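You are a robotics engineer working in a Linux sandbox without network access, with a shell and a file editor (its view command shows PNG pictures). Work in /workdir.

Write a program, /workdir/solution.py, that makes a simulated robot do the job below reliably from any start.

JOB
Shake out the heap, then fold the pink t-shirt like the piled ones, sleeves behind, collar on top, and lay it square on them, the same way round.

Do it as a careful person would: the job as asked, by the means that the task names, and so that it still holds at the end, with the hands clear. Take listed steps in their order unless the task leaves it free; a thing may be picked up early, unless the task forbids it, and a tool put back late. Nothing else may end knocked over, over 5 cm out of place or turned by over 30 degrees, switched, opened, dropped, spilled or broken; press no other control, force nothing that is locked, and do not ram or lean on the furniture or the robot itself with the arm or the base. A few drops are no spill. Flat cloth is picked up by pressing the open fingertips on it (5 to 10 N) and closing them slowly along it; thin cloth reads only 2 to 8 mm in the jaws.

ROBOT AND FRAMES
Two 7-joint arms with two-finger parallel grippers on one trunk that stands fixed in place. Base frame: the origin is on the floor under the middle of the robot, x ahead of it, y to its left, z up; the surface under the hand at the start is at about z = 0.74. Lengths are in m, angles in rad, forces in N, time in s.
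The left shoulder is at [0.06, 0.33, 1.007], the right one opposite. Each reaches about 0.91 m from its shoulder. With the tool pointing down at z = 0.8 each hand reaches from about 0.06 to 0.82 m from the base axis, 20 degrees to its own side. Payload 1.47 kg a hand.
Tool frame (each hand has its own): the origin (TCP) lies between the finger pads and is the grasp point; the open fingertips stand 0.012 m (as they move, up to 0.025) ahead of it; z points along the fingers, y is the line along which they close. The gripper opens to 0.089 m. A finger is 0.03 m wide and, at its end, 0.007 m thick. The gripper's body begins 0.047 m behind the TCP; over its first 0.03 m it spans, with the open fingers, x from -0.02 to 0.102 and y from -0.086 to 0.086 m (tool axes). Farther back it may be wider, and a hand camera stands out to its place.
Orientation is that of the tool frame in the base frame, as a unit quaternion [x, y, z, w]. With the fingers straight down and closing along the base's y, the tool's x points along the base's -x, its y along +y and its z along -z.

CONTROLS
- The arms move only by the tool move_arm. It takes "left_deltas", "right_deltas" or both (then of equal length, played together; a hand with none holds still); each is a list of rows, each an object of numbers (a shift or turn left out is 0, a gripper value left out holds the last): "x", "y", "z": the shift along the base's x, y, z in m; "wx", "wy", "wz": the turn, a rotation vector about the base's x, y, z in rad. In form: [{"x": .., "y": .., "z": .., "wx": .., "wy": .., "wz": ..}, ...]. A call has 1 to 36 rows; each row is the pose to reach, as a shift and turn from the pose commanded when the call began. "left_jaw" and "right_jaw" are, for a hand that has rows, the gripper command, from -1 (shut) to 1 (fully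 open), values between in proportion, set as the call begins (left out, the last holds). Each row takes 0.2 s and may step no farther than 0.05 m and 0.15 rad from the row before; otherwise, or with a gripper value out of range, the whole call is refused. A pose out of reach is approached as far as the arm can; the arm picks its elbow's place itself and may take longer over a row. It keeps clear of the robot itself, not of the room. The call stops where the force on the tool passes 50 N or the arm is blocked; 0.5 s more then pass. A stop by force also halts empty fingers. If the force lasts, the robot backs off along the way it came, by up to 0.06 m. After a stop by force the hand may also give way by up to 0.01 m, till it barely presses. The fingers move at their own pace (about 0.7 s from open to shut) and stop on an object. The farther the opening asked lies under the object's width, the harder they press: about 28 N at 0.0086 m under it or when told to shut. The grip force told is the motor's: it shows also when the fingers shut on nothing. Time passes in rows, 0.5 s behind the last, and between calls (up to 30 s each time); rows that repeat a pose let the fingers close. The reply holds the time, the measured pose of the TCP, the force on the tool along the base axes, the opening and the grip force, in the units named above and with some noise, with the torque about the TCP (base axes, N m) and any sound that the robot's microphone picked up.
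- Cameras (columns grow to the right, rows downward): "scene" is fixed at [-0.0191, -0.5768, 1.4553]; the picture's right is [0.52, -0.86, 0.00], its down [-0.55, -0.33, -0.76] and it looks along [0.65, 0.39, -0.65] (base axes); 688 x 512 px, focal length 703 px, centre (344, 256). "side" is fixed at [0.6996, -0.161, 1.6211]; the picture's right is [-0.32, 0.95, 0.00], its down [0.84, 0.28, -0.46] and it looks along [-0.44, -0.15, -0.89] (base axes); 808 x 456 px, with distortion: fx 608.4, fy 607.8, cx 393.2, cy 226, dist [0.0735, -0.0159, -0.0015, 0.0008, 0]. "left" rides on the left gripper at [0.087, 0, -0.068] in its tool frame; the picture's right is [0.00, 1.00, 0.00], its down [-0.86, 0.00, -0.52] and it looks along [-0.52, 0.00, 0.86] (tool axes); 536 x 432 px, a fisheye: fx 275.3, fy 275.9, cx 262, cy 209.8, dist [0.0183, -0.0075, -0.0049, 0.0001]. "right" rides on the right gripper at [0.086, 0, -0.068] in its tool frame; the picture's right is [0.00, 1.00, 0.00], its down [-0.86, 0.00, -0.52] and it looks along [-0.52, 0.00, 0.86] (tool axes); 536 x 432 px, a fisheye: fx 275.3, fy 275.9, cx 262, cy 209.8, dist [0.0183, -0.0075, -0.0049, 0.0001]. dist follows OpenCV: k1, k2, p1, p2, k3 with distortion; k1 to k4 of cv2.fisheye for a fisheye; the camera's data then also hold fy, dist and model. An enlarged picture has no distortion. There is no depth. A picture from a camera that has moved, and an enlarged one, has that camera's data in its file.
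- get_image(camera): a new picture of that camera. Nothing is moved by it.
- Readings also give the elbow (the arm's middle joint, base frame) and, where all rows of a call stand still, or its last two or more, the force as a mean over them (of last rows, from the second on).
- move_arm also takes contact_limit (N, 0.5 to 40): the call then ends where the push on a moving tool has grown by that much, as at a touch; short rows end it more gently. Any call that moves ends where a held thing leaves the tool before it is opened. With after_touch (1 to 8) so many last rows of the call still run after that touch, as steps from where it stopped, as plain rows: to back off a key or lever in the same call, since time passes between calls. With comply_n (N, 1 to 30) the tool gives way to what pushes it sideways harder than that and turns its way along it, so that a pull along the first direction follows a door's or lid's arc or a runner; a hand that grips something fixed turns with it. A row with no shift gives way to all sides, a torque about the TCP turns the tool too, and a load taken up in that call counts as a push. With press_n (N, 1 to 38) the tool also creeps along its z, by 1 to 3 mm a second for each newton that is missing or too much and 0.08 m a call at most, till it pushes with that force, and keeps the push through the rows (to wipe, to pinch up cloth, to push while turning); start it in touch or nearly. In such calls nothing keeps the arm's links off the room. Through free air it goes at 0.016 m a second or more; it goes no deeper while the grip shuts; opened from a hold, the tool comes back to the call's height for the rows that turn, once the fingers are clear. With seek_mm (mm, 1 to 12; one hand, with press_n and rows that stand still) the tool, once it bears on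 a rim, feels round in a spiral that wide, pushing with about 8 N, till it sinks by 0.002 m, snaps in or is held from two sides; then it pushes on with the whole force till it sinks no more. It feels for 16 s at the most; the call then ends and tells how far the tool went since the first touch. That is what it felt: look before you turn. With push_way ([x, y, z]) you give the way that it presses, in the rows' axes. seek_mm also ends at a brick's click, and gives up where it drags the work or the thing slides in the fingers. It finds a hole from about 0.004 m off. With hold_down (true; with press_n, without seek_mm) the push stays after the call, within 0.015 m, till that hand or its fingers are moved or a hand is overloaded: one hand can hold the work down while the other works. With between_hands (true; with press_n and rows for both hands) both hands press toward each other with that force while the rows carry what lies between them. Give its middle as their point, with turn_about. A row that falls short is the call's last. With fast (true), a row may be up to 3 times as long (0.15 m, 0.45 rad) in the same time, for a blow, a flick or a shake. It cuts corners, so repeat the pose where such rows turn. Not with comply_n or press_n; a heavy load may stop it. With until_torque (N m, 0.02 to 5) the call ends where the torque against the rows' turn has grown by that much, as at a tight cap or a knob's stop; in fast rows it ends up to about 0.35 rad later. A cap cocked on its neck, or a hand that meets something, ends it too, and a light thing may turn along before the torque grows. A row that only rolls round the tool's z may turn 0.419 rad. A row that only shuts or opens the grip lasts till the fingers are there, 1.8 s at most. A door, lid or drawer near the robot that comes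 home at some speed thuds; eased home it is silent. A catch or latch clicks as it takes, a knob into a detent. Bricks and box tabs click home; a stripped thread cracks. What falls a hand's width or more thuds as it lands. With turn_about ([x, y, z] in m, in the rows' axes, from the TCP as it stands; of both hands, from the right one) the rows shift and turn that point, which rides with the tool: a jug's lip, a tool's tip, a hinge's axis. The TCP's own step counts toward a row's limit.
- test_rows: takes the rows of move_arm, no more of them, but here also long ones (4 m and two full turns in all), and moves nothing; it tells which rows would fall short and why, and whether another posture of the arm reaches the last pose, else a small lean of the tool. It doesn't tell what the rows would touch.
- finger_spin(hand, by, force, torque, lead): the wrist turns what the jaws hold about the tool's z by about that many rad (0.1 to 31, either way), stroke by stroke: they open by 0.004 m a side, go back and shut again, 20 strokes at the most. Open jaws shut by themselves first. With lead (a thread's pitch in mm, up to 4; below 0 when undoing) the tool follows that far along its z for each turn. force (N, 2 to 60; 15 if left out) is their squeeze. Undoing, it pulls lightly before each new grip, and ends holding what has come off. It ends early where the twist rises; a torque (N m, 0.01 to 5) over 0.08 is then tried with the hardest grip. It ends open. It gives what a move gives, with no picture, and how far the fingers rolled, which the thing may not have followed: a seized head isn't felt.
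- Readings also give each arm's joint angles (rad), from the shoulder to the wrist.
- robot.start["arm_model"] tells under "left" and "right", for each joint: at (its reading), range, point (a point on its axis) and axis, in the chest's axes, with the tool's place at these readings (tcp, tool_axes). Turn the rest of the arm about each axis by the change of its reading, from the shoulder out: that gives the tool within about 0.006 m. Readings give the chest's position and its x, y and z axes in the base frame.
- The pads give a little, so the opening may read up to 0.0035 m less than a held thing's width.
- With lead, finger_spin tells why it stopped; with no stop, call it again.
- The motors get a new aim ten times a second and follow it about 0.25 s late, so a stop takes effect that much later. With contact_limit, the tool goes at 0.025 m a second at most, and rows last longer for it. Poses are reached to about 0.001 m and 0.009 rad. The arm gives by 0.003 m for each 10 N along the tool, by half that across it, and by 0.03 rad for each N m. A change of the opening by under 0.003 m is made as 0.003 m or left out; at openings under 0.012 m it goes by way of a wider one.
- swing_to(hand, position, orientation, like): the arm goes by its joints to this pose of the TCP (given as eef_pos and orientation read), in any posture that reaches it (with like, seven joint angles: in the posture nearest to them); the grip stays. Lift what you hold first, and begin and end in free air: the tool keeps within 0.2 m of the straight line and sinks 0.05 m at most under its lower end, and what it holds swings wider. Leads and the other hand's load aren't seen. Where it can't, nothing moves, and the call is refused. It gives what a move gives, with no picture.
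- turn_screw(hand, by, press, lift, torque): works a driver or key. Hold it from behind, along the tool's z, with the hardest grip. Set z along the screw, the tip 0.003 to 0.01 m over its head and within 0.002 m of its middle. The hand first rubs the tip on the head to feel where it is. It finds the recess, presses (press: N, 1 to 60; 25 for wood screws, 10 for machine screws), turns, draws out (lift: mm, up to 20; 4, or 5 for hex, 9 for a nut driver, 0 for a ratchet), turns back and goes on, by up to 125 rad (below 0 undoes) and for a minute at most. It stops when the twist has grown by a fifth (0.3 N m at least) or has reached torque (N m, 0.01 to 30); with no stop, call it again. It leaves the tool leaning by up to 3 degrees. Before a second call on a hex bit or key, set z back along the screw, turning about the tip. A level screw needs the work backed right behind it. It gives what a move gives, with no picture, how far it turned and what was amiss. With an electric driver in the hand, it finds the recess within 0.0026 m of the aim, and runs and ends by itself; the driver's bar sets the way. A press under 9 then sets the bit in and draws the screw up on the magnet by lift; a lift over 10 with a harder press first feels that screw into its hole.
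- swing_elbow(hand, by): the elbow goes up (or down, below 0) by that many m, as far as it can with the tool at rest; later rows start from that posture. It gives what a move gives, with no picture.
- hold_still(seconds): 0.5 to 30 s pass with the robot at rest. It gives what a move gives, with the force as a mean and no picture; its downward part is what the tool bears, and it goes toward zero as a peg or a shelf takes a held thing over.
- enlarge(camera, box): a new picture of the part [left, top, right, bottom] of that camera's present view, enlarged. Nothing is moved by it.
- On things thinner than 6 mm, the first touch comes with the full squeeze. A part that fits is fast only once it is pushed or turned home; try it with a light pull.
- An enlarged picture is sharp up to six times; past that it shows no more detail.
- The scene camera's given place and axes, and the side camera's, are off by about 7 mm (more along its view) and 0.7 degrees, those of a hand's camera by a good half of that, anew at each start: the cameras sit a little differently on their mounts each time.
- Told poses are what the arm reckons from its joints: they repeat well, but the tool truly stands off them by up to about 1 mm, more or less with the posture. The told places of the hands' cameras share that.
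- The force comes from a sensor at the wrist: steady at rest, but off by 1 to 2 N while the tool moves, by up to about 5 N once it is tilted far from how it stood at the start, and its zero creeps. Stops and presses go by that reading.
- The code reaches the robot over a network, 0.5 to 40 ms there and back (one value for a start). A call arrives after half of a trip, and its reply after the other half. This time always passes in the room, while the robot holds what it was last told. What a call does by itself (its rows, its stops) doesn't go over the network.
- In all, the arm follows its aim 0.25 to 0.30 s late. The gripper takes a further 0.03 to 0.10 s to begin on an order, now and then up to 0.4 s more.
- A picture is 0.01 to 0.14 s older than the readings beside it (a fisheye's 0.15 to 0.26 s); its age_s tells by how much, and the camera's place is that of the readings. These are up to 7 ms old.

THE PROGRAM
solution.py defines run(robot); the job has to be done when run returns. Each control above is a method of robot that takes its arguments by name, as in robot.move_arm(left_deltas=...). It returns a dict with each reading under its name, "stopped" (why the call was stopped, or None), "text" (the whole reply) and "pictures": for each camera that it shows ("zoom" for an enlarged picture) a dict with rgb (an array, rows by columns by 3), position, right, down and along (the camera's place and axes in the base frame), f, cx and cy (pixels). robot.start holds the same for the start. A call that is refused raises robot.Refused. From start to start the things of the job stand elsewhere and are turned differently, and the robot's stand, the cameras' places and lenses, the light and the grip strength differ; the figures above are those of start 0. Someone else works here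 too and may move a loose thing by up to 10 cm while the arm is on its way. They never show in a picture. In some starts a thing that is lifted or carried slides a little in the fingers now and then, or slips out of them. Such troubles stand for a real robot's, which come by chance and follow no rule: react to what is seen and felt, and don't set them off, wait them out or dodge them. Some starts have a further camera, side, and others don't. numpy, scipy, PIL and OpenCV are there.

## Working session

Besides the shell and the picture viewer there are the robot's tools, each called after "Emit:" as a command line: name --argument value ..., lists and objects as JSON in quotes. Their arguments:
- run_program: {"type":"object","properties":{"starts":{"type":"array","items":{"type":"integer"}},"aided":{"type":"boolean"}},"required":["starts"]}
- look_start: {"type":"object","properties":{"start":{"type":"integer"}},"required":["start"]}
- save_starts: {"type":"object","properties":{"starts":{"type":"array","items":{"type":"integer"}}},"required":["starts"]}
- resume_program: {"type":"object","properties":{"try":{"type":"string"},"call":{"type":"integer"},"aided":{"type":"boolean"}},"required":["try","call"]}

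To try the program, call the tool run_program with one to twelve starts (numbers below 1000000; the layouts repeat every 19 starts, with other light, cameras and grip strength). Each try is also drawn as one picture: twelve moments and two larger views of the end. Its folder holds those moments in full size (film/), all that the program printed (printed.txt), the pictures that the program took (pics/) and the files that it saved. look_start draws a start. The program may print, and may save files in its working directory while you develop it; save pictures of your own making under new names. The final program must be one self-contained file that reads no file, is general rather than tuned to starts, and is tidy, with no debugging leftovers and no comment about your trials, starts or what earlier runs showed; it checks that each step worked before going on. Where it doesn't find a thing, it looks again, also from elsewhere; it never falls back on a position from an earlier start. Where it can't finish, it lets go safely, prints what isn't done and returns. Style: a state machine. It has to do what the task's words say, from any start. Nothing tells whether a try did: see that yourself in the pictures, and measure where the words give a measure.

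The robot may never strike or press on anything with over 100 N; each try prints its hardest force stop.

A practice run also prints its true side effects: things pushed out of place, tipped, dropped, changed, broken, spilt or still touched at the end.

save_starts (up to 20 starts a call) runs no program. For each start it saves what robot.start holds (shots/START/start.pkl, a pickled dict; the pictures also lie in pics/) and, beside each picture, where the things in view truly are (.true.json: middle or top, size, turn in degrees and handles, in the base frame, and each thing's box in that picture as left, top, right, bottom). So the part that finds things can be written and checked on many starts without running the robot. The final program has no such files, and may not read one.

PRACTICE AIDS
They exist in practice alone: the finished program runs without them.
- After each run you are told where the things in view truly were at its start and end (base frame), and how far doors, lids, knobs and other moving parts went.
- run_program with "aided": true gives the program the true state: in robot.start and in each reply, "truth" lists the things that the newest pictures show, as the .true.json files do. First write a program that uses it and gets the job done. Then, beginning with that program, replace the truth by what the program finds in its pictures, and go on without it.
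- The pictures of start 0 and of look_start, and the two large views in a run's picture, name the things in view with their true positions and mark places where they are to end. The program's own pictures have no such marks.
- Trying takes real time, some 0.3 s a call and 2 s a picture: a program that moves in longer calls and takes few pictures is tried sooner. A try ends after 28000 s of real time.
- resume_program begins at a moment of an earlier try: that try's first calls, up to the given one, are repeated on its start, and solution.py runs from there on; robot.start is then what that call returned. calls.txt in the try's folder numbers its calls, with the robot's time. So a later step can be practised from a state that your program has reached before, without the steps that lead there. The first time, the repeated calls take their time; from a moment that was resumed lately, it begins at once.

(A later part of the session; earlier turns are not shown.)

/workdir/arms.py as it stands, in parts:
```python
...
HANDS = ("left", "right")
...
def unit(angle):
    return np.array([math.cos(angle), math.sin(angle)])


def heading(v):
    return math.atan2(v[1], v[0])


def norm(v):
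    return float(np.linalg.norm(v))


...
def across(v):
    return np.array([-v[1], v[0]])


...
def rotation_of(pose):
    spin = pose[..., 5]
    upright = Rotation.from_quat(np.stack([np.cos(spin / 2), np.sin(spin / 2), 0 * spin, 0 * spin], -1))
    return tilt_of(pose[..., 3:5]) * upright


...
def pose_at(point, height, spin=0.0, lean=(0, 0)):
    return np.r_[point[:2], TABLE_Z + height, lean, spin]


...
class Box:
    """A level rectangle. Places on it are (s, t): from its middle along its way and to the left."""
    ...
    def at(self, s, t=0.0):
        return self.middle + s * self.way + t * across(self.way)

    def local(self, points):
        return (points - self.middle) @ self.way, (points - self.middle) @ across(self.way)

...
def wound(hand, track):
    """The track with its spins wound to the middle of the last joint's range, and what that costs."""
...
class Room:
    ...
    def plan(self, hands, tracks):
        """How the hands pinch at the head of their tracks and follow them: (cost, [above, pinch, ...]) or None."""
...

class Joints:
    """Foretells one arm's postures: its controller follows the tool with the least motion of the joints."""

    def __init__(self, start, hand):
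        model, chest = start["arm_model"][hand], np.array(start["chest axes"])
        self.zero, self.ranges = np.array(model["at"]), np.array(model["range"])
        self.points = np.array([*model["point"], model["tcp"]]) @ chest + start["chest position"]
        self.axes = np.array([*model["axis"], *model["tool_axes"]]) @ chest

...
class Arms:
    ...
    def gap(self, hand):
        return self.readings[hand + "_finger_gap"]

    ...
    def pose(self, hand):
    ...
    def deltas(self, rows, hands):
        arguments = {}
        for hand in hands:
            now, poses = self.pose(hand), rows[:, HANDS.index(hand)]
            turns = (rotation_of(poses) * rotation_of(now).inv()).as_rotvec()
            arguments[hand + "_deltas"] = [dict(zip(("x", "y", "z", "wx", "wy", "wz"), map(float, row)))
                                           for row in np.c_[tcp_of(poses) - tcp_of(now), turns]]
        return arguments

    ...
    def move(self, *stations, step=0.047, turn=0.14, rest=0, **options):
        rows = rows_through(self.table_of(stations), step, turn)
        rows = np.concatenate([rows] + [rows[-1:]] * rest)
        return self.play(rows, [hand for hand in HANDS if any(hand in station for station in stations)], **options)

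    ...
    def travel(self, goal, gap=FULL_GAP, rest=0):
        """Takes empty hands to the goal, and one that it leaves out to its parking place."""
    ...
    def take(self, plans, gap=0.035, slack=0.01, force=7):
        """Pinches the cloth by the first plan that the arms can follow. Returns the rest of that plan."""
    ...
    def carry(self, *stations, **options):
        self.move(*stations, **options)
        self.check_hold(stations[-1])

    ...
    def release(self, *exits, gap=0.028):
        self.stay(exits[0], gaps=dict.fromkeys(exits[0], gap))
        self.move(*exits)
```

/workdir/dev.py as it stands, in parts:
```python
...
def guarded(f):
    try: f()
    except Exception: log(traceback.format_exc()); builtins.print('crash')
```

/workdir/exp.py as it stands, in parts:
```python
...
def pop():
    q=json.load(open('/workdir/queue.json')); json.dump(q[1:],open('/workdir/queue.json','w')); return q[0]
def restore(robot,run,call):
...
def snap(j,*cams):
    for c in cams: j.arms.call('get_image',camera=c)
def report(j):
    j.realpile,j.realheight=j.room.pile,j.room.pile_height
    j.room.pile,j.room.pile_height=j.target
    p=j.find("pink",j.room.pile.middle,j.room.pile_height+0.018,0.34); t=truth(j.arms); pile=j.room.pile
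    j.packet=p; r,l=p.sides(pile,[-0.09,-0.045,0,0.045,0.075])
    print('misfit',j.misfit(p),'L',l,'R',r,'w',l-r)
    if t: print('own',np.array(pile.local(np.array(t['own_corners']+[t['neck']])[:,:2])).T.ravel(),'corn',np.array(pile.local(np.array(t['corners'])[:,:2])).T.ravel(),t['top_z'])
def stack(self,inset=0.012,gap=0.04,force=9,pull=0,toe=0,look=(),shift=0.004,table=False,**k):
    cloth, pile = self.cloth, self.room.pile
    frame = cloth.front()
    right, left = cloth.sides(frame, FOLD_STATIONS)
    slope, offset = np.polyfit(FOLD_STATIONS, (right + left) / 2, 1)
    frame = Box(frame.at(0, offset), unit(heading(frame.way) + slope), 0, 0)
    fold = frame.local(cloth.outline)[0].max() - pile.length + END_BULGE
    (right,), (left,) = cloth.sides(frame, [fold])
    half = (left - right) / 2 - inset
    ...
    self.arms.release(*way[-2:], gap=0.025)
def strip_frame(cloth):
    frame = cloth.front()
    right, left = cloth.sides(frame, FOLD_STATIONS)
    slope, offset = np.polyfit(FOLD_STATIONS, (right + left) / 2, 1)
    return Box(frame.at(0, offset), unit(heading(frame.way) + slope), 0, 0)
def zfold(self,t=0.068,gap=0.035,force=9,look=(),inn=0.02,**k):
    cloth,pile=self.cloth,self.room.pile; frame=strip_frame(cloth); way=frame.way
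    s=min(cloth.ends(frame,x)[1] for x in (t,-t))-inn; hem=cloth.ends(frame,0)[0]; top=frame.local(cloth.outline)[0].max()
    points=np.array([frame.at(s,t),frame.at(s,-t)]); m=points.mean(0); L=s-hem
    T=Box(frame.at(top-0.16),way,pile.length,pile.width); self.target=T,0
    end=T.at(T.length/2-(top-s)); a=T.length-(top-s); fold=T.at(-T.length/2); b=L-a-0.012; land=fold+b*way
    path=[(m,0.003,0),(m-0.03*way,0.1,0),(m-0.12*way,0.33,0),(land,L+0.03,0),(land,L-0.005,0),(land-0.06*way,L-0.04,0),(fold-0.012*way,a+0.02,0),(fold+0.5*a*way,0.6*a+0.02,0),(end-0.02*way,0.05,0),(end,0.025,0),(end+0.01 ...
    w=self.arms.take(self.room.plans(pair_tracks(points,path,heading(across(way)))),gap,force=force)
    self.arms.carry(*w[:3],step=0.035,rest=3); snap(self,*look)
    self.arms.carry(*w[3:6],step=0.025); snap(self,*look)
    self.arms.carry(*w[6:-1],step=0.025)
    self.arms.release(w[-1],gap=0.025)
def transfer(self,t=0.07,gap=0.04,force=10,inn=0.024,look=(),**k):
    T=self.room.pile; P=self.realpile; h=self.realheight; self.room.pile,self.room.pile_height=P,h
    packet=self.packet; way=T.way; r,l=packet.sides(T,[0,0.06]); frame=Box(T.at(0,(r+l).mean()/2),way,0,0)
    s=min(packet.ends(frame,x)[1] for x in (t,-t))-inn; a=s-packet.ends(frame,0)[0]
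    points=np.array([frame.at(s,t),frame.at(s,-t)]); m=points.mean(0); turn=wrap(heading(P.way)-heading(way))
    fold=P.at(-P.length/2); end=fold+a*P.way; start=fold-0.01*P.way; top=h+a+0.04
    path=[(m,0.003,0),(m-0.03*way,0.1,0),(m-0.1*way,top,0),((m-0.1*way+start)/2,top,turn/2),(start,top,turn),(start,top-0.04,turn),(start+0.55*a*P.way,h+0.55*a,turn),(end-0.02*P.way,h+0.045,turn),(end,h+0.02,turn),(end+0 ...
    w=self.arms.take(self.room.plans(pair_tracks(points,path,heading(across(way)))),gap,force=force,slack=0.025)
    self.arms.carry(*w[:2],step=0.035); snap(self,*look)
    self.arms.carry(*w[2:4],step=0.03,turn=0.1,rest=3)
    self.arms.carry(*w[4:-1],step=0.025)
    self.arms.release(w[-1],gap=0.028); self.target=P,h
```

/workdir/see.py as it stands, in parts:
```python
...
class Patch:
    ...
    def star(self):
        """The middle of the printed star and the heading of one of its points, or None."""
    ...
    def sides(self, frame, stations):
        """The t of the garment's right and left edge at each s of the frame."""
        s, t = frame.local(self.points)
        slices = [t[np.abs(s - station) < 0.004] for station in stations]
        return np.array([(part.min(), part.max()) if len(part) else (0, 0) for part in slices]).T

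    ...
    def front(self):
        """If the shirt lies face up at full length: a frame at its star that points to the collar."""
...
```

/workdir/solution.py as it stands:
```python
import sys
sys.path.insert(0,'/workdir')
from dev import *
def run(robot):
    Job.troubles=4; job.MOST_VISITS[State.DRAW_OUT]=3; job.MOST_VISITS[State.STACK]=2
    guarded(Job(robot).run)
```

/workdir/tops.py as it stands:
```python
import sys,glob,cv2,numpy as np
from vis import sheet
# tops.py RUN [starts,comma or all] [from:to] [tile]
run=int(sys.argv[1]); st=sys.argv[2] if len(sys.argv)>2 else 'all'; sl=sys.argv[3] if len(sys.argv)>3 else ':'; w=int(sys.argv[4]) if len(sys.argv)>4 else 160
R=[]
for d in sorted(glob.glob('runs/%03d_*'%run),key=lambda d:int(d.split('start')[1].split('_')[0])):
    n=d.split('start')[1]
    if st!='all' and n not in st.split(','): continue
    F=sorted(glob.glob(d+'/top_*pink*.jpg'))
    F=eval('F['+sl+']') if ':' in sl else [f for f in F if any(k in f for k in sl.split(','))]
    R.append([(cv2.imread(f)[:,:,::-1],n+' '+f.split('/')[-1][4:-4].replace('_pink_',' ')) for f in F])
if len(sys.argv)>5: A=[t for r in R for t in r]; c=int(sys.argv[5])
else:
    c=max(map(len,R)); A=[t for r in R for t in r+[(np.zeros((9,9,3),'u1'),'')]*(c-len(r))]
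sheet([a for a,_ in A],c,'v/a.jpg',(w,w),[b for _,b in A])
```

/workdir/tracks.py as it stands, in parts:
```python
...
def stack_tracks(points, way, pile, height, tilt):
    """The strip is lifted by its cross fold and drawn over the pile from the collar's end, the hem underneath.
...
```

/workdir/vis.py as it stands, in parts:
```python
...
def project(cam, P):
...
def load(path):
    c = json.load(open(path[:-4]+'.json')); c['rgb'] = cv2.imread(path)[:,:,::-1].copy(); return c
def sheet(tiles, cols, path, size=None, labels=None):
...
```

```bash
cd /workdir && python - <<'E'
s=open('arms.py').read()
s=s.replace('''            turns = (rotation_of(poses) * rotation_of(now).inv()).as_rotvec()
''','''            turns = unwound(rotation_of(poses) * rotation_of(now).inv())
''')
s=s.replace('''class Joints:''','''def unwound(rotations):
    """Rotation vectors that grow steadily from nothing, also past half a turn."""
    quats = rotations.as_quat()
    before = np.vstack([[0, 0, 0, 1], quats[:-1]])
    quats *= np.cumprod(np.copysign(1, (quats * before).sum(1)))[:, None]
    sines = np.linalg.norm(quats[:, :3], axis=1, keepdims=True) + 1e-12
    return quats[:, :3] / sines * 2 * np.arctan2(sines, quats[:, 3:])


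class Joints:''')
open('arms.py','w').write(s)
s=open('exp.py').read()
s=s[:s.index('def stack(self')]
s+='''
def strip_frame(cloth):
    frame = cloth.front()
    right, left = cloth.sides(frame, FOLD_STATIONS)
    slope, offset = np.polyfit(FOLD_STATIONS, (right + left) / 2, 1)
    return Box(frame.at(0, offset), unit(heading(frame.way) + slope), 0, 0)
def stack(self,grip=0.028,gap=0.04,force=9,pull=0,endpull=0,fast=0,look=(),leans=(0.5,0.27),tilt=0.3,low=0,**k):
    cloth, pile = self.cloth, self.room.pile; frame=strip_frame(cloth)
    print('strip',np.diff(cloth.sides(frame,[-0.27,-0.18,-0.09,0,0.08]),axis=0)[0],'star t %.3f'%frame.local(cloth.star()[0])[1])
    fold = frame.local(cloth.outline)[0].max() - pile.length + END_BULGE
    (right,), (left,) = cloth.sides(frame, [fold])
    points = np.array([frame.at(fold, (right + left) / 2 + t) for t in (grip, -grip)])
    self.target=pile,self.room.pile_height
    tracks=np.array(stack_tracks(points, frame.way, pile, self.room.pile_height, tilt))
    out=(tracks[0,:,:2]-tracks[1,:,:2]); out/=np.linalg.norm(out,axis=1,keepdims=True)
    for tr,sg,l,l0 in zip(tracks,(1,-1),leans,(0.5,0.27)):
        tr[1:,:2]+=sg*out[1:]*pull/2
        tr[7:,:2]+=sg*out[7:]*endpull/2
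        tr[:,3:5]-=sg*out*(l-l0)
        tr[8,2]-=low
    way = self.arms.take([self.room.plan(HANDS,tracks)], gap, force=force)
    print('gaps',[self.arms.gap(h) for h in HANDS],'leans',[np.hypot(*self.arms.pose(h)[3:5]).round(2) for h in HANDS])
    if fast:
        self.arms.carry(*way[:-3],step=fast,fast=True); self.arms.carry(way[-3],step=0.025)
    else:
        self.arms.carry(*way[:2], step=0.035)
        self.arms.carry(*way[2:4], step=0.03, turn=0.1, rest=3)
        snap(self,*look)
        self.arms.carry(*way[4:-2], step=0.025)
    self.arms.release(*way[-2:], gap=0.025)
'''
open('exp.py','w').write(s)
open('solution.py','w').write('''import sys
sys.path.insert(0,'/workdir')
import exp
from exp import *
def run(robot):
    def f():
        k=pop(); print(k); j=restore(robot,k.pop('run'),k.pop('call'))
        getattr(exp,k.pop('f','stack'))(j,**k); report(j)
    guarded(f)
''')
import json
A=dict(run='039_start14',call=204)
json.dump([dict(A,look=['scene','side']),dict(A,fast=0.06),dict(A,grip=0.04,leans=[0.35,0.25])],open('queue.json','w'))
E
grep -n "== stack" -B3 -A3 runs/039_start14/log.txt | cut -c1-200; grep misfit runs/039_start14/log.txt; sed -n 200,206p runs/039_start14/calls.txt | cut -c1-100
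```

```text
177-== fetch_pile [201] t=333.6
178-  [203 t=335.9] l[0.361 0.4   1.05 ] [0. 0. 0.] F[ 0.  0. -0.] g0.0252 | r[ 0.419 -0.232  1.08 ] [ 0.3  0.  -0. ] F[-0.  0.  0.] g0.0887 E [-0.33  1.28] 
179-LOOK 16 pile (0.469,-0.232,-18,0.216x0.177) ([0.473, -0.228, 0.771], -20.0)
180:== stack [204] t=335.9
181-  [206 t=338.1] l[0.36 0.4  1.05] [ 0.  0. -0.] F[ 0.  0. -0.] g0.0252 | r[0.449 0.062 1.18 ] [ 0.2 -0.   0. ] F[-0.  0. -0.] g0.0887 E [-0.26  1.28] 
182-LOOK 17 [207] at [0.498 0.061] area 0.080 hems [] front (0.587,0.068,1,0.000x0.000) 0.0 {'lies_open': 0.54, 'top_z': 0.767}
183-   sides [-0.102 -0.098 -0.097 -0.096 -0.099 -0.099 -0.1   -0.103  0.087  0.089  0.089  0.087  0.086  0.087  0.088  0.086]
   misfit [-0.005  0.002  0.002  0.029] (0.463,-0.242,-20,0.221x0.217) w [0.173 0.185 0.202 0.212 0.21 ] fill 0.83 crease 0.08 [ 0.089  0.049  0.082 -0.061  0.064 -0.007  0.029 -0.006]
200 333.6 s move_arm
201 333.6 s enlarge
202 334.1 s test_rows
203 335.9 s move_arm
204 335.9 s enlarge
205 336.3 s test_rows
206 338.1 s move_arm
```

Emit:
resume_program --try "039_start14" --call 204 --aided true

```text
start 14: the program ran to its end; ended at 362 s after 16 calls; force stops 0; side effects: none; picture: runs/040_start14/film.png
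truly, at the start (base frame, m): pink t-shirt middle [0.512, 0.051, 0.766], its own corners (two of the hem, then the upper outer ends) [[0.529, 0.042, 0.741], [0.503, 0.104, 0.741], [0.486, 0.143, 0.745], [0.567, -0.031, 0.741]], the middle of its top edge [0.527, 0.165, 0.741], 24% lying open; folded teal t-shirt middle [0.473, -0.228, 0.771], turned -110.0 degrees; folded purple t-shirt middle [0.479, -0.228, 0.75], turned -111.0 degrees
truly, at the end (base frame, m): pink t-shirt middle [0.46, -0.233, 0.796], its own corners (two of the hem, then the upper outer ends) [[0.579, -0.208, 0.795], [0.526, -0.323, 0.788], [0.526, -0.259, 0.801], [0.497, -0.245, 0.799]], the middle of its top edge [0.565, -0.261, 0.783], 28% lying open; folded teal t-shirt middle [0.473, -0.228, 0.771], turned -110.0 degrees; folded purple t-shirt middle [0.479, -0.228, 0.75], turned -111.0 degrees
{'run': '039_start14', 'call': 204, 'look': ['scene', 'side']}
strip [0.189 0.186 0.185 0.186 0.188] star t 0.006
gaps [0.0064, 0.0072] leans [np.float64(0.5), np.float64(0.4)]
misfit [-0.005  0.003 -0.001  0.032] L [0.082 0.084 0.089 0.091 0.088] R [-0.088 -0.097 -0.114 -0.12  -0.117] w [0.17  0.181 0.203 0.211 0.205]
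own [ 0.097  0.057  0.082 -0.069  0.063 -0.008  0.031 -0.004  0.1    0.002] corn [-0.11  -0.08   0.067 -0.116  0.093  0.089 -0.1    0.091] 0.824
```

```bash
cd /workdir && ls runs/040_start14/pics runs/040_start14/film | tr '\n' ' '; python - <<'E'
import cv2,glob,numpy as np
from vis import *
d='runs/040_start14/'
F=sorted(glob.glob(d+'pics/*.png')); T=[]
for f in F:
    if ('scene' in f or 'side' in f) and '/000' not in f:
        c=load(f); uv,_=project(c,np.array([[0.56,-0.26,0.9]])) if True else 0
        u,v=uv[0].astype(int); im=np.pad(c['rgb'],((200,200),(200,200),(0,0))); T.append(im[v+60:v+340,u+60:u+340])
T.append(cv2.imread(glob.glob('runs/039_start14/top_17*.jpg')[0])[:,:,::-1])
T+= [cv2.imread(f)[:,:,::-1] for f in sorted(glob.glob(d+'top*.jpg'))]
sheet(T,len(T),'v/a.jpg',(400,400))
E
```

```text
runs/040_start14/film: 00_0s.png 01_19s.png 02_46s.png 03_65s.png 04_92s.png 05_110s.png 06_144s.png 07_174s.png 08_220s.png 09_263s.png 10_328s.png 11_362s.png  runs/040_start14/pics: 240_zoom.json 240_zoom.png 250_scene.json 250_scene.png 251_side.json 251_side.png 257_zoom.json 257_zoom.png 
```

View /workdir/v/a.jpg

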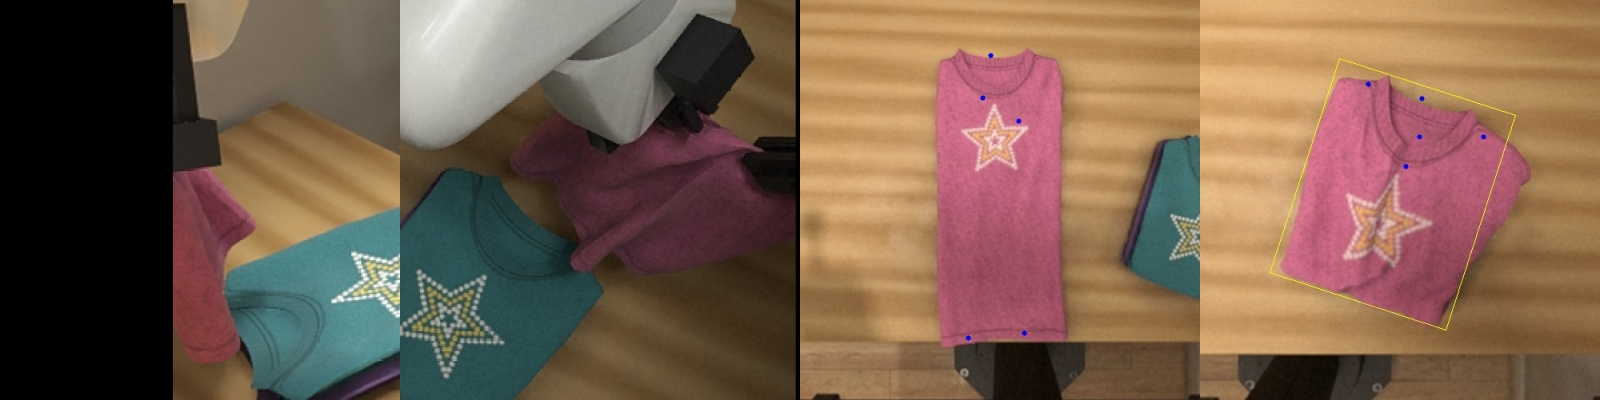

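Emit:
resume_program --try "039_start14" --call 204 --aided true

```text
start 14: the program ran to its end; ended at 360 s after 13 calls; force stops 0; side effects: none; picture: runs/041_start14/film.png
truly, at the start (base frame, m): pink t-shirt middle [0.512, 0.051, 0.766], its own corners (two of the hem, then the upper outer ends) [[0.529, 0.042, 0.741], [0.503, 0.104, 0.741], [0.486, 0.143, 0.745], [0.567, -0.031, 0.741]], the middle of its top edge [0.527, 0.165, 0.741], 24% lying open; folded teal t-shirt middle [0.473, -0.228, 0.771], turned -110.0 degrees; folded purple t-shirt middle [0.479, -0.228, 0.75], turned -111.0 degrees
truly, at the end (base frame, m): pink t-shirt middle [0.462, -0.232, 0.796], its own corners (two of the hem, then the upper outer ends) [[0.582, -0.208, 0.795], [0.531, -0.318, 0.791], [0.526, -0.258, 0.798], [0.495, -0.25, 0.801]], the middle of its top edge [0.569, -0.256, 0.783], 28% lying open; folded teal t-shirt middle [0.473, -0.228, 0.771], turned -110.0 degrees; folded purple t-shirt middle [0.479, -0.228, 0.75], turned -111.0 degrees
{'run': '039_start14', 'call': 204, 'fast': 0.06}
strip [0.189 0.186 0.185 0.186 0.188] star t 0.006
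gaps [0.0064, 0.0067] leans [np.float64(0.5), np.float64(0.4)]
misfit [-0.001  0.001  0.004  0.028] L [0.082 0.086 0.093 0.096 0.096] R [-0.087 -0.097 -0.11  -0.116 -0.112] w [0.169 0.183 0.203 0.211 0.208]
own [ 0.1    0.058  0.086 -0.063  0.062 -0.007  0.03  -0.009  0.103  0.008] corn [-0.109 -0.081  0.061 -0.118  0.09   0.095 -0.106  0.086] 0.824
```

Emit:
resume_program --try "039_start14" --call 204 --aided true

```text
start 14: the program ran to its end; ended at 364 s after 14 calls; force stops 0; side effects: none; picture: runs/042_start14/film.png
truly, at the start (base frame, m): pink t-shirt middle [0.512, 0.051, 0.766], its own corners (two of the hem, then the upper outer ends) [[0.529, 0.042, 0.741], [0.503, 0.104, 0.741], [0.486, 0.143, 0.745], [0.567, -0.031, 0.741]], the middle of its top edge [0.527, 0.165, 0.741], 24% lying open; folded teal t-shirt middle [0.473, -0.228, 0.771], turned -110.0 degrees; folded purple t-shirt middle [0.479, -0.228, 0.75], turned -111.0 degrees
truly, at the end (base frame, m): pink t-shirt middle [0.463, -0.23, 0.796], its own corners (two of the hem, then the upper outer ends) [[0.564, -0.215, 0.791], [0.529, -0.326, 0.792], [0.53, -0.25, 0.795], [0.492, -0.235, 0.799]], the middle of its top edge [0.571, -0.249, 0.783], 29% lying open; folded teal t-shirt middle [0.473, -0.228, 0.771], turned -110.0 degrees; folded purple t-shirt middle [0.479, -0.228, 0.75], turned -111.0 degrees
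{'run': '039_start14', 'call': 204, 'grip': 0.04, 'leans': [0.35, 0.25]}
strip [0.189 0.186 0.185 0.186 0.188] star t 0.006
gaps [0.0064, 0.0049] leans [np.float64(0.4), np.float64(0.3)]
misfit [-0.003  0.001  0.007  0.023] L [0.086 0.091 0.097 0.098 0.099] R [-0.089 -0.095 -0.102 -0.109 -0.115] w [0.175 0.185 0.199 0.208 0.214]
own [ 0.085  0.046  0.086 -0.071  0.064  0.002  0.023  0.004  0.102  0.015] corn [-0.11  -0.078  0.072 -0.109  0.09   0.105 -0.104  0.087] 0.821
```

```bash
cd /workdir; cat > pk.py <<'E'
import sys,glob,cv2
from vis import sheet
T=[];L=[]
for r in range(int(sys.argv[1]),int(sys.argv[2])+1):
    for d in glob.glob('runs/%03d_*'%r):
        F=sorted(glob.glob(d+'/top*.jpg'))
        for f in F[-int(sys.argv[3]) if len(sys.argv)>3 else -1:]: T.append(cv2.imread(f)[:,:,::-1]); L.append(str(r))
sheet(T,min(len(T),5),'v/a.jpg',(300,300),L)
E
python pk.py 40 42
```

```text
(no output)
```

View /workdir/v/a.jpg

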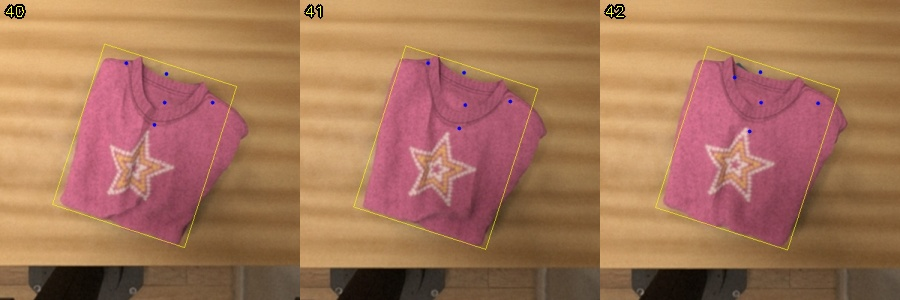

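```bash
cd /workdir && cat >> exp.py <<'E'
def pat(self,side=-1,s=0.05,gap=0.05,z=0.028,over=0.012,**k):
    pile=self.room.pile; hand='right' if side<0 else 'left'; h=self.room.pile_height; out=side*across(pile.way); spin=heading(out)
    e=pile.width/2+FINGER_WIDTH/2
    path=[(e+0.045,0.13),(e+0.045,z-0.005),(e+0.002,z-0.005),(e+0.001,h-0.004),(e-over,h-0.003),(e+0.02,h),(e+0.02,0.13)]
    tr,_=wound(hand,np.array([pose_at(pile.at(s,side*t),zz,spin) for t,zz in path]))
    self.arms.travel({hand:tr[0]},gap)
    self.arms.move({hand:tr[1]}); self.arms.move(*[{hand:p} for p in tr[2:5]],step=0.008,rest=1); self.arms.move(*[{hand:p} for p in tr[5:]])
def stackpat(self,pats=(),**k):
    stack(self,**k)
    for p in pats: report(self); pat(self,**p)
E
python - <<'E'
import json
A=dict(run='039_start14',call=204,f='stackpat')
json.dump([dict(A,grip=0.05,leans=[0.25,0.15],pats=[{}])],open('/workdir/queue.json','w'))
E
```

```text
(no output)
```

Emit:
resume_program --try "039_start14" --call 204 --aided true

```text
start 14: the program ran to its end; ended at 375 s after 22 calls; force stops 0; side effects: none; picture: runs/043_start14/film.png
truly, at the start (base frame, m): pink t-shirt middle [0.512, 0.051, 0.766], its own corners (two of the hem, then the upper outer ends) [[0.529, 0.042, 0.741], [0.503, 0.104, 0.741], [0.486, 0.143, 0.745], [0.567, -0.031, 0.741]], the middle of its top edge [0.527, 0.165, 0.741], 24% lying open; folded teal t-shirt middle [0.473, -0.228, 0.771], turned -110.0 degrees; folded purple t-shirt middle [0.479, -0.228, 0.75], turned -111.0 degrees
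truly, at the end (base frame, m): pink t-shirt middle [0.462, -0.223, 0.794], its own corners (two of the hem, then the upper outer ends) [[0.573, -0.184, 0.791], [0.537, -0.304, 0.793], [0.522, -0.235, 0.793], [0.5, -0.233, 0.795]], the middle of its top edge [0.571, -0.247, 0.783], 29% lying open; folded teal t-shirt middle [0.473, -0.224, 0.771], turned -107.0 degrees; folded purple t-shirt middle [0.479, -0.227, 0.75], turned -110.0 degrees
{'run': '039_start14', 'call': 204, 'f': 'stackpat', 'grip': 0.05, 'leans': [0.25, 0.15], 'pats': [{}]}
strip [0.189 0.186 0.185 0.186 0.188] star t 0.006
gaps [0.0052, 0.0064] leans [np.float64(0.3), np.float64(0.2)]
misfit [-0.003  0.002  0.009  0.021] L [0.089 0.092 0.099 0.101 0.1  ] R [-0.092 -0.099 -0.105 -0.113 -0.111] w [0.181 0.191 0.204 0.214 0.21 ]
own [ 0.088  0.071  0.086 -0.055  0.053  0.007  0.03   0.004  0.102  0.009] corn [-0.109 -0.079  0.084 -0.1    0.088  0.103 -0.112  0.091] 0.815
misfit [-0.002  0.006  0.015  0.013] L [0.091 0.096 0.105 0.107 0.106] R [-0.091 -0.096 -0.1   -0.105 -0.101] w [0.183 0.192 0.205 0.213 0.207]
own [ 0.084  0.078  0.087 -0.047  0.051  0.014  0.03   0.009  0.102  0.017] corn [-0.107 -0.08   0.091 -0.085  0.084  0.11  -0.116  0.092] 0.816
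```

```bash
cd /workdir; python pk.py 43 43 2
```

```text
(no output)
```

View /workdir/v/a.jpg

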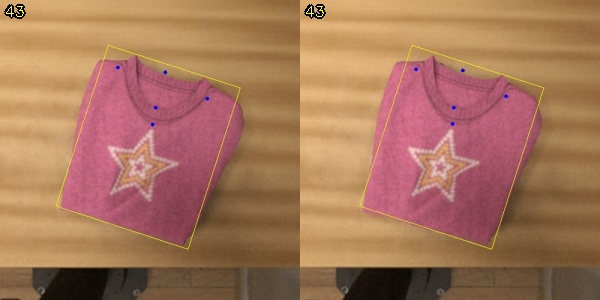

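```bash
cd /workdir; python tops.py 39 13,14,15,16,18,95,98,103 0:9 170
```

```text
(no output)
```

View /workdir/v/a.jpg

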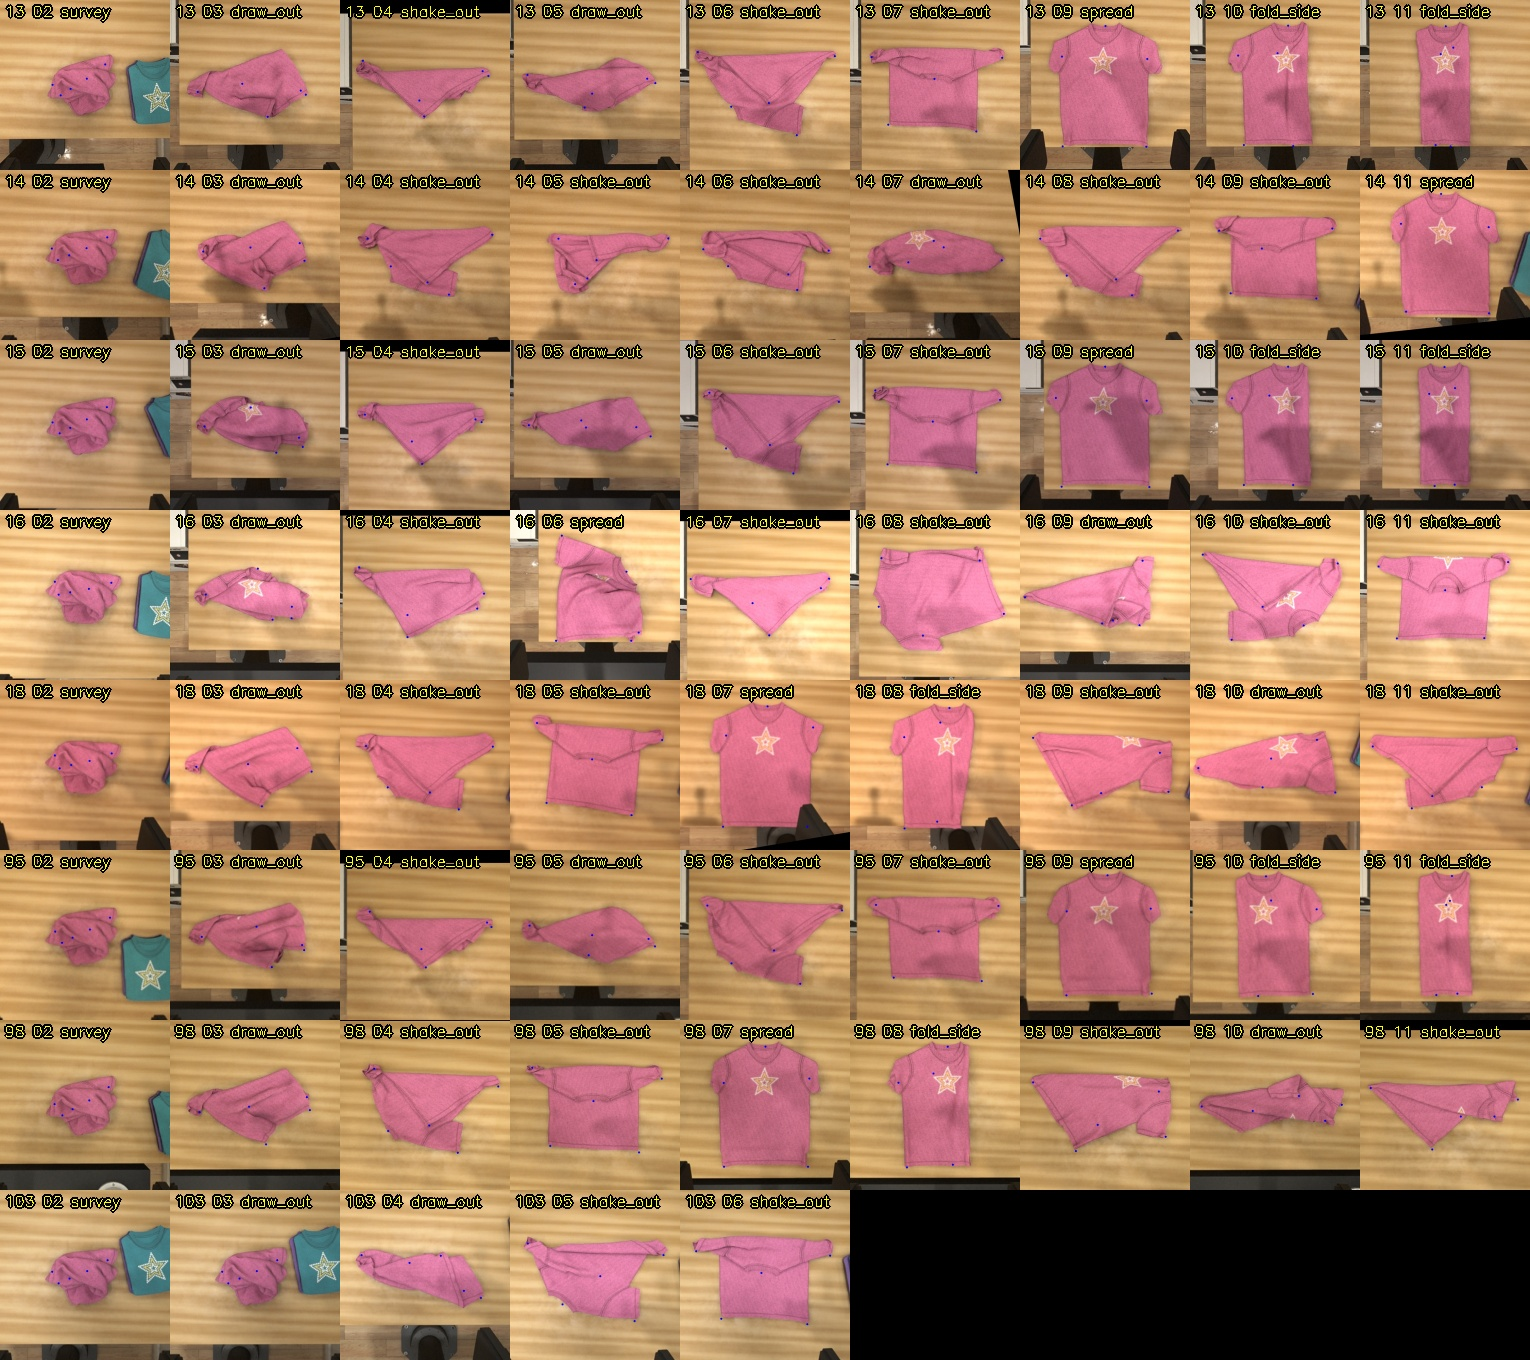

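```bash
cd /workdir && cat t2.py t4.py t6.py; sed -n '/== spread \[228/,$p' runs/039_start18/log.txt | cut -c1-250 | head -60
```

```text
from job import *
import time,sys
from multiprocessing import Pool
np.set_printoptions(suppress=True,precision=3)
L={0:(0.441,-0.633,1,.238,-.989),1:(0.402,-0.798,-31,.18,-1.082),2:(0.349,-0.228,9,.18,-.578),3:(0.343,-0.56,10,.19,-.887),4:(0.609,-0.306,1,.334,-.638),5:(0.457,-0.325,-9,.24,-.638),6:(0.437,-0.236,-6,.2,-.53),7:(0.46,-0.198,-4,.289,-.593),8:(0.682,-0.345,10,.388,-.689),9:(0.559,-0.263,13,.277,-.584),10:(0.447,-0.705,1,.286,-1.03),11:(0.559,-0.751,23,.289,-1.025),12:(0.483,-0.70,30,.25,-1.0),13:(0.459,-0.636,5,.25,-.98),14:(0.473,-0.228,-20,.25,-.58),15:(0.548,-0.711,21,.29,-1.0),16:(0.5,-.741,-8,.28,-1.03),17:(0.499,-0.637,-11,.28,-.98),18:(0.612,-0.348,-21,.33,-.64)}
def mk(k):
    x,y,a,near,right=L[k]; j=Job.__new__(Job); j.room=r=Room(); r.near,r.right,r.left=near,right,right+1.265; r.pile=Box((x,y),unit(math.radians(a)),0.226,0.187); r.pile_height=0.04; j.fetched=False; j.home=r.pile; return j
def B(b): return f'({b.middle[0]:.2f},{b.middle[1]:.2f},{math.degrees(heading(b.way)):.0f})'
def one(k):
    j=mk(k); r=j.room; home=r.pile; t=time.time(); o=f'{k} {B(home)} '
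    try:
        tr,dock=j.dock_plan(); j.dock=dock; o+=f'dock {B(dock)} {loading_cost(r,dock):.2f} lean {9 if tr is None else norm(tr[0][3:5]):.1f} t{time.time()-t:.0f}'
        end=np.array([max(0.66,r.near+0.41),j.middle_y(0.27)])
        pts=np.array([end+[-0.31,0.135],end+[-0.31,-0.135]]); P=j.lay_plans(pts,unit(np.pi),True)
        w=P[0][1][-2]; m=(w['left'][:2]+w['right'][:2])/2; w=P[0][1][-5]; u=normed((w['left'][:2]+w['right'][:2])/2-m); box=Box(m+0.2*u,u,.44,.19)
        o+=f' place {B(box)} {[round(float(c),2) for c,_ in P][:2]} t{time.time()-t:.0f}'
        F=[r.plans(tuck_tracks(np.array([box.at(s, side * 0.082) for s in (-0.2, 0.18)]), -side * across(box.way))) for side in (1,-1)]
        o+=f' folds {[round(float(f[0][0]),2) if f else None for f in F]}'
        r.pile=dock; S=r.plan(HANDS,stack_tracks(np.array([box.at(0,0.028),box.at(0,-0.028)]),u,dock,0.04,0.3)); o+=f' stack {S and round(float(S[0]),2)}'
        if tr is not None:
            tr,e=j.push_plan(home.offset_from, LOADED_LEANS); o+=f' back {e.offset_from(home):.3f}'
    except (Trouble,IndexError) as e: o+=f' !! {e}'
    return o
if __name__=='__main__':
    with Pool() as p:
        for o in p.imap(one,[int(a) for a in sys.argv[1:]] or L): print(o,flush=True)
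from job import *
import sys,time
from multiprocessing import Pool
def f(a):
    h,x,y=a; r=Room(); r.pile=p=Box((x,y),unit(math.radians(h)),0.229,0.189); r.pile_height=0.04
    c=loading_cost(r,p)
    box=Box((0.5,0.05),unit(0),.44,.19)
    P=r.plan(HANDS,stack_tracks(np.array([box.at(0,0.028),box.at(0,-0.028)]),box.way,p,0.04,0.3))
    if not P: return f'{min(c,9):4.2f}  -    '.replace('9.00',' -  ')
    lat=np.array([[-w['left'][3:5]@across(p.way),w['right'][3:5]@across(p.way)] for w in P[1][5:-2]])*10
    return f'{min(c,9):4.2f} {lat[0,0]:.0f}{lat[0,1]:.0f} {lat[-1,0]:.0f}{lat[-1,1]:.0f} '.replace('9.00',' -  ')
X=[0.33,0.39,0.45,0.51,0.57,0.63,0.69]; Y=[-0.12,-0.18,-0.24,-0.3,-0.36]
if __name__=='__main__':
  t=time.time()
  with Pool() as p:
    for h in (-22,-10,0,12):
        R=p.map(f,[(h,x,y) for x in X for y in Y]); print('head',h,Y)
        for i,x in enumerate(X): print(x,'| '.join(R[i*5:i*5+5]))
  print(time.time()-t)
from job import *
np.set_printoptions(precision=2,suppress=True,linewidth=200)
def why(r,tracks):
    for hands in itertools.permutations(HANDS,2):
        for flips in itertools.product((0,np.pi),repeat=2):
            st='wound'
            try:
                held={h:wound(h,np.array(t)+[0,0,0,0,0,f]) for h,t,f in zip(hands,tracks,flips)}
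                W=[{h:held[h][0][k] for h in hands} for k in range(len(tracks[0]))]
                st='pinch'; b,_=r.settle(W[0],pinching=True)
                for k,w in enumerate(W[1:]): st=k+1; b,_=r.settle(w,before=b)
                print(hands,flips,'ok')
            except Trouble as e: print(hands,np.array(flips),st,e)
if __name__=='__main__':
    import sys
    x,y,h,bx,by,u=map(float,sys.argv[1:7])
    r=Room(); r.right=-0.638; r.pile=p=Box((x,y),unit(math.radians(h)),0.229,0.189); r.pile_height=0.04
    box=Box((bx,by),unit(math.radians(u)),.44,.19)
    why(r,stack_tracks(np.array([box.at(0,0.028),box.at(0,-0.028)]),box.way,p,0.04))
== spread [228] t=360.9
  [230 t=363.6] l[0.361 0.4   1.05 ] [-0.  0. -0.] F[ 0. -0. -0.] g0.0279 | r[ 0.564 -0.347  1.079] [0.2 0.  0. ] F[-0.  0.  0.] g0.0888 E [-0.34  1.3 ] 
LOOK 19 pile (0.614,-0.347,-20,0.217x0.178) ([0.612, -0.348, 0.771], -21.0)
  [233 t=369.1] l[0.354 0.252 0.832] [-0. -0. -0.] F[-0. -0. -0.] g0.0352 | r[0.349 0.03  0.834] [-0. -0. -0.] F[ 0. -0. -0.] g0.0348 E [-0.27  1.29] 
  [235 t=371.1] l[0.356 0.252 0.753] [ 0.  0. -0.] F[-0. -0. -0.] g0.0352 | r[0.345 0.031 0.753] [-0. -0. -0.] F[ 0. -0.  0.] g0.0348 E [-0.24  1.27] 
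  [236 t=372.6] l[0.356 0.252 0.741] [ 0. -0. -0.] F[-1. -1.  6.] g0.0356 | r[0.346 0.033 0.743] [ 0.  0. -0.] F[-1.  0.  7.] g0.0352 E [-0.23  1.27] 
  [237 t=374.6] l[0.358 0.25  0.742] [ 0. -0. -0.] F[-1. -3.  7.] g0.0036 | r[0.348 0.034 0.743] [ 0.  0. -0.] F[-0.  3.  6.] g0.0056 E [-0.23  1.27] 
  [238 t=377.6] l[0.503 0.247 1.246] [ 0.1  0.  -0. ] F[-0. -5. -0.] g0.0036 | r[0.495 0.023 1.244] [ 0.2  0.2 -0. ] F[0. 5. 0.] g0.0052 E [-0.27  1.29] 
  [239 t=379.0] l[0.505 0.247 1.25 ] [ 0.1  0.  -0. ] F[-0. -4. -0.] g0.0036 | r[0.497 0.025 1.251] [ 0.2  0.3 -0. ] F[0. 4. 0.] g0.0052 E [-0.27  1.29] 
  [240 t=384.1] l[0.36  0.252 0.753] [-0. -0.  0.] F[-0. -4. -0.] g0.0036 | r[0.362 0.029 0.754] [ 0.  0. -0.] F[0. 4. 0.] g0.0052 E [-0.24  1.27] 
  [241 t=385.5] l[0.36  0.252 0.753] [-0. -0.  0.] F[-0. -0. -0.] g0.0276 | r[0.362 0.029 0.753] [ 0. -0.  0.] F[0. 0. 0.] g0.0283 E [-0.24  1.27] 
  [242 t=386.4] l[0.36  0.253 0.84 ] [0. 0. 0.] F[ 0. -1. -0.] g0.0276 | r[0.359 0.027 0.839] [-0. -0. -0.] F[-0.  0.  0.] g0.0283 E [-0.27  1.29] 
  [244 t=388.4] l[0.36 0.4  1.05] [-0. -0. -0.] F[-0. -0. -0.] g0.0276 | r[0.58 0.14 1.18] [ 0.5  0.3 -0. ] F[0. 0. 0.] g0.0888 E [-0.22  1.25] 
  [247 t=389.7] l[0.361 0.4   1.05 ] [ 0. -0. -0.] F[-0. -0. -0.] g0.0276 | r[0.525 0.144 1.239] [0.5 0.2 0. ] F[0. 1. 0.] g0.0888 E [-0.22  1.27] 
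LOOK 20 [248] at [0.563 0.135] area 0.123 hems [] front (0.637,0.120,-5,0.000x0.000) 0.0 {'lies_open': 0.84, 'top_z': 0.773}
   sides [-0.116 -0.12  -0.144 -0.154 -0.145 -0.15  -0.164 -0.148  0.121  0.133  0.141  0.147  0.154  0.195  0.203  0.143]
== fold_side [248] t=389.7
!! FOLD_SIDE: the arms cannot follow any plan
  [249 t=391.3] l[0.36 0.4  1.05] [ 0.  0. -0.] F[-0. -0. -0.] g0.0396 | r[0.525 0.143 1.24 ] [0.6 0.3 0. ] F[-0.  0.  1.] g0.0888 E [-0.23  1.27] 
  [250 t=392.1] l[0.36 0.4  1.05] [ 0.  0. -0.] F[-0. -0. -0.] g0.0396 | r[0.525 0.143 1.24 ] [0.6 0.3 0. ] F[-0.  0.  0.] g0.0888 E [-0.23  1.27] 
  [252 t=393.4] l[0.36 0.4  1.05] [0. 0. 0.] F[-0. -0. -0.] g0.0396 | r[0.513 0.136 1.18 ] [0.4 0.1 0. ] F[-0.  0.  0.] g0.0888 E [-0.22  1.26] 
LOOK 21 [253] at [0.562 0.137] area 0.127 hems [] front (0.638,0.123,-2,0.000x0.000) 0.0 {'lies_open': 0.84, 'top_z': 0.773}
   sides [-0.119 -0.136 -0.143 -0.149 -0.141 -0.153 -0.168 -0.146  0.133  0.143  0.148  0.153  0.157  0.197  0.206  0.16 ]
== fold_side [253] t=393.4
  [255 t=396.4] l[0.745 0.2   0.834] [ 0.4 -0.1 -0. ] F[-0. -0. -0.] g0.0345 | r[0.357 0.215 0.832] [ 0.9  0.2 -0. ] F[0. 0. 1.] g0.0356 E [-0.17  1.25] 
  [256 swing] right [ 1.41  0.46 -0.16  1.97 -1.34  0.67  2.42] [-0.022  0.     0.023 -0.002 -0.004  0.007 -0.001] None
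  [257 swing] right [ 1.7   0.51 -0.5   1.98 -1.2   0.55  2.37] [-0.027 -0.007  0.029 -0.001 -0.018  0.008  0.007] None
!! FOLD_SIDE: the way is not clear
  [259 t=400.8] l[0.745 0.198 0.833] [ 0.4 -0.1 -0. ] F[-0. -0. -0.] g0.0396 | r[0.358 0.216 0.833] [ 0.8  0.2 -0. ] F[-0.  0.  1.] g0.0404 E [-0.15  1.24] 
  [260 t=401.7] l[0.744 0.199 0.881] [ 0.4 -0.1 -0. ] F[-0.  0. -1.] g0.0396 | r[0.357 0.216 0.881] [ 0.8  0.2 -0. ] F[-0.  0.  1.] g0.0404 E [-0.17  1.26] 
  [262 t=404.6] l[0.36  0.399 1.05 ] [ 0. -0.  0.] F[-0. -0. -0.] g0.0396 | r[0.513 0.136 1.18 ] [0.4 0.1 0. ] F[ 0. -0.  1.] g0.0888 E [-0.2   1.26] 
LOOK 22 [263] at [0.563 0.138] area 0.128 hems [] front (0.639,0.124,-2,0.000x0.000) 0.0 {'lies_open': 0.84, 'top_z': 0.773}
   sides [-0.119 -0.136 -0.143 -0.149 -0.142 -0.153 -0.168 -0.146  0.134  0.145  0.15   0.153  0.157  0.197  0.206  0.16 ]
== fold_side [263] t=404.6
  [265 t=407.7] l[0.746 0.202 0.834] [ 0.4 -0.1 -0. ] F[-0. -0. -0.] g0.0345 | r[0.358 0.216 0.834] [ 0.8  0.2 -0. ] F[-0.  0.  1.] g0.0352 E [-0.14  1.24] 
!! FOLD_SIDE: the way is not clear
  [267 t=409.9] l[0.745 0.201 0.833] [ 0.4 -0.1 -0. ] F[-0. -0. -0.] g0.0396 | r[0.358 0.216 0.834] [ 0.8  0.2 -0. ] F[-0.  0.  1.] g0.04 E [-0.15  1.24] 
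  [268 t=410.8] l[0.745 0.2   0.882] [ 0.4 -0.1 -0. ] F[ 0. -0. -1.] g0.0396 | r[0.358 0.216 0.88 ] [ 0.8  0.2 -0. ] F[-0.  0.  1.] g0.04 E [-0.17  1.26] 
  [270 t=413.0] l[0.36 0.4  1.05] [ 0. -0.  0.] F[-0. -0. -0.] g0.0396 | r[0.513 0.138 1.181] [0.4 0.2 0. ] F[-0.  0.  0.] g0.0888 E [-0.19  1.26] 
LOOK 23 [271] at [0.562 0.136] area 0.127 hems [] front (0.638,0.122,-3,0.000x0.000) 0.0 {'lies_open': 0.84, 'top_z': 0.773}
   sides [-0.118 -0.136 -0.144 -0.149 -0.141 -0.152 -0.168 -0.146  0.133  0.142  0.148  0.153  0.157  0.196  0.205  0.159]
== fold_side [271] t=413.0
!! FOLD_SIDE: the arms cannot follow any plan
  [272 t=414.5] l[0.36 0.4  1.05] [ 0. -0. -0.] F[-0. -0. -0.] g0.0396 | r[0.513 0.138 1.181] [0.4 0.2 0. ] F[-0.  0.  0.] g0.0888 E [-0.19  1.26] 
  [273 t=415.2] l[0.36 0.4  1.05] [ 0. -0. -0.] F[-0. -0. -0.] g0.0396 | r[0.513 0.138 1.181] [0.4 0.2 0. ] F[-0.  0.  0.] g0.0888 E [-0.19  1.26] 
  [275 t=416.4] l[0.361 0.401 1.05 ] [ 0. -0.  0.] F[-0. -1. -0.] g0.0396 | r[0.512 0.136 1.18 ] [0.4 0.2 0. ] F[0. 0. 0.] g0.0888 E [-0.2   1.26] 
LOOK 24 [276] at [0.562 0.137] area 0.127 hems [] front (0.639,0.123,-3,0.000x0.000) 0.0 {'lies_open': 0.84, 'top_z': 0.773}
   sides [-0.119 -0.136 -0.143 -0.149 -0.142 -0.153 -0.167 -0.146  0.133  0.143  0.149  0.153  0.157  0.197  0.206  0.16 ]
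== fold_side [276] t=416.4
!! STOP fold_side the arms cannot follow any plan
!! The pink t-shirt lies folded on the pile.
```

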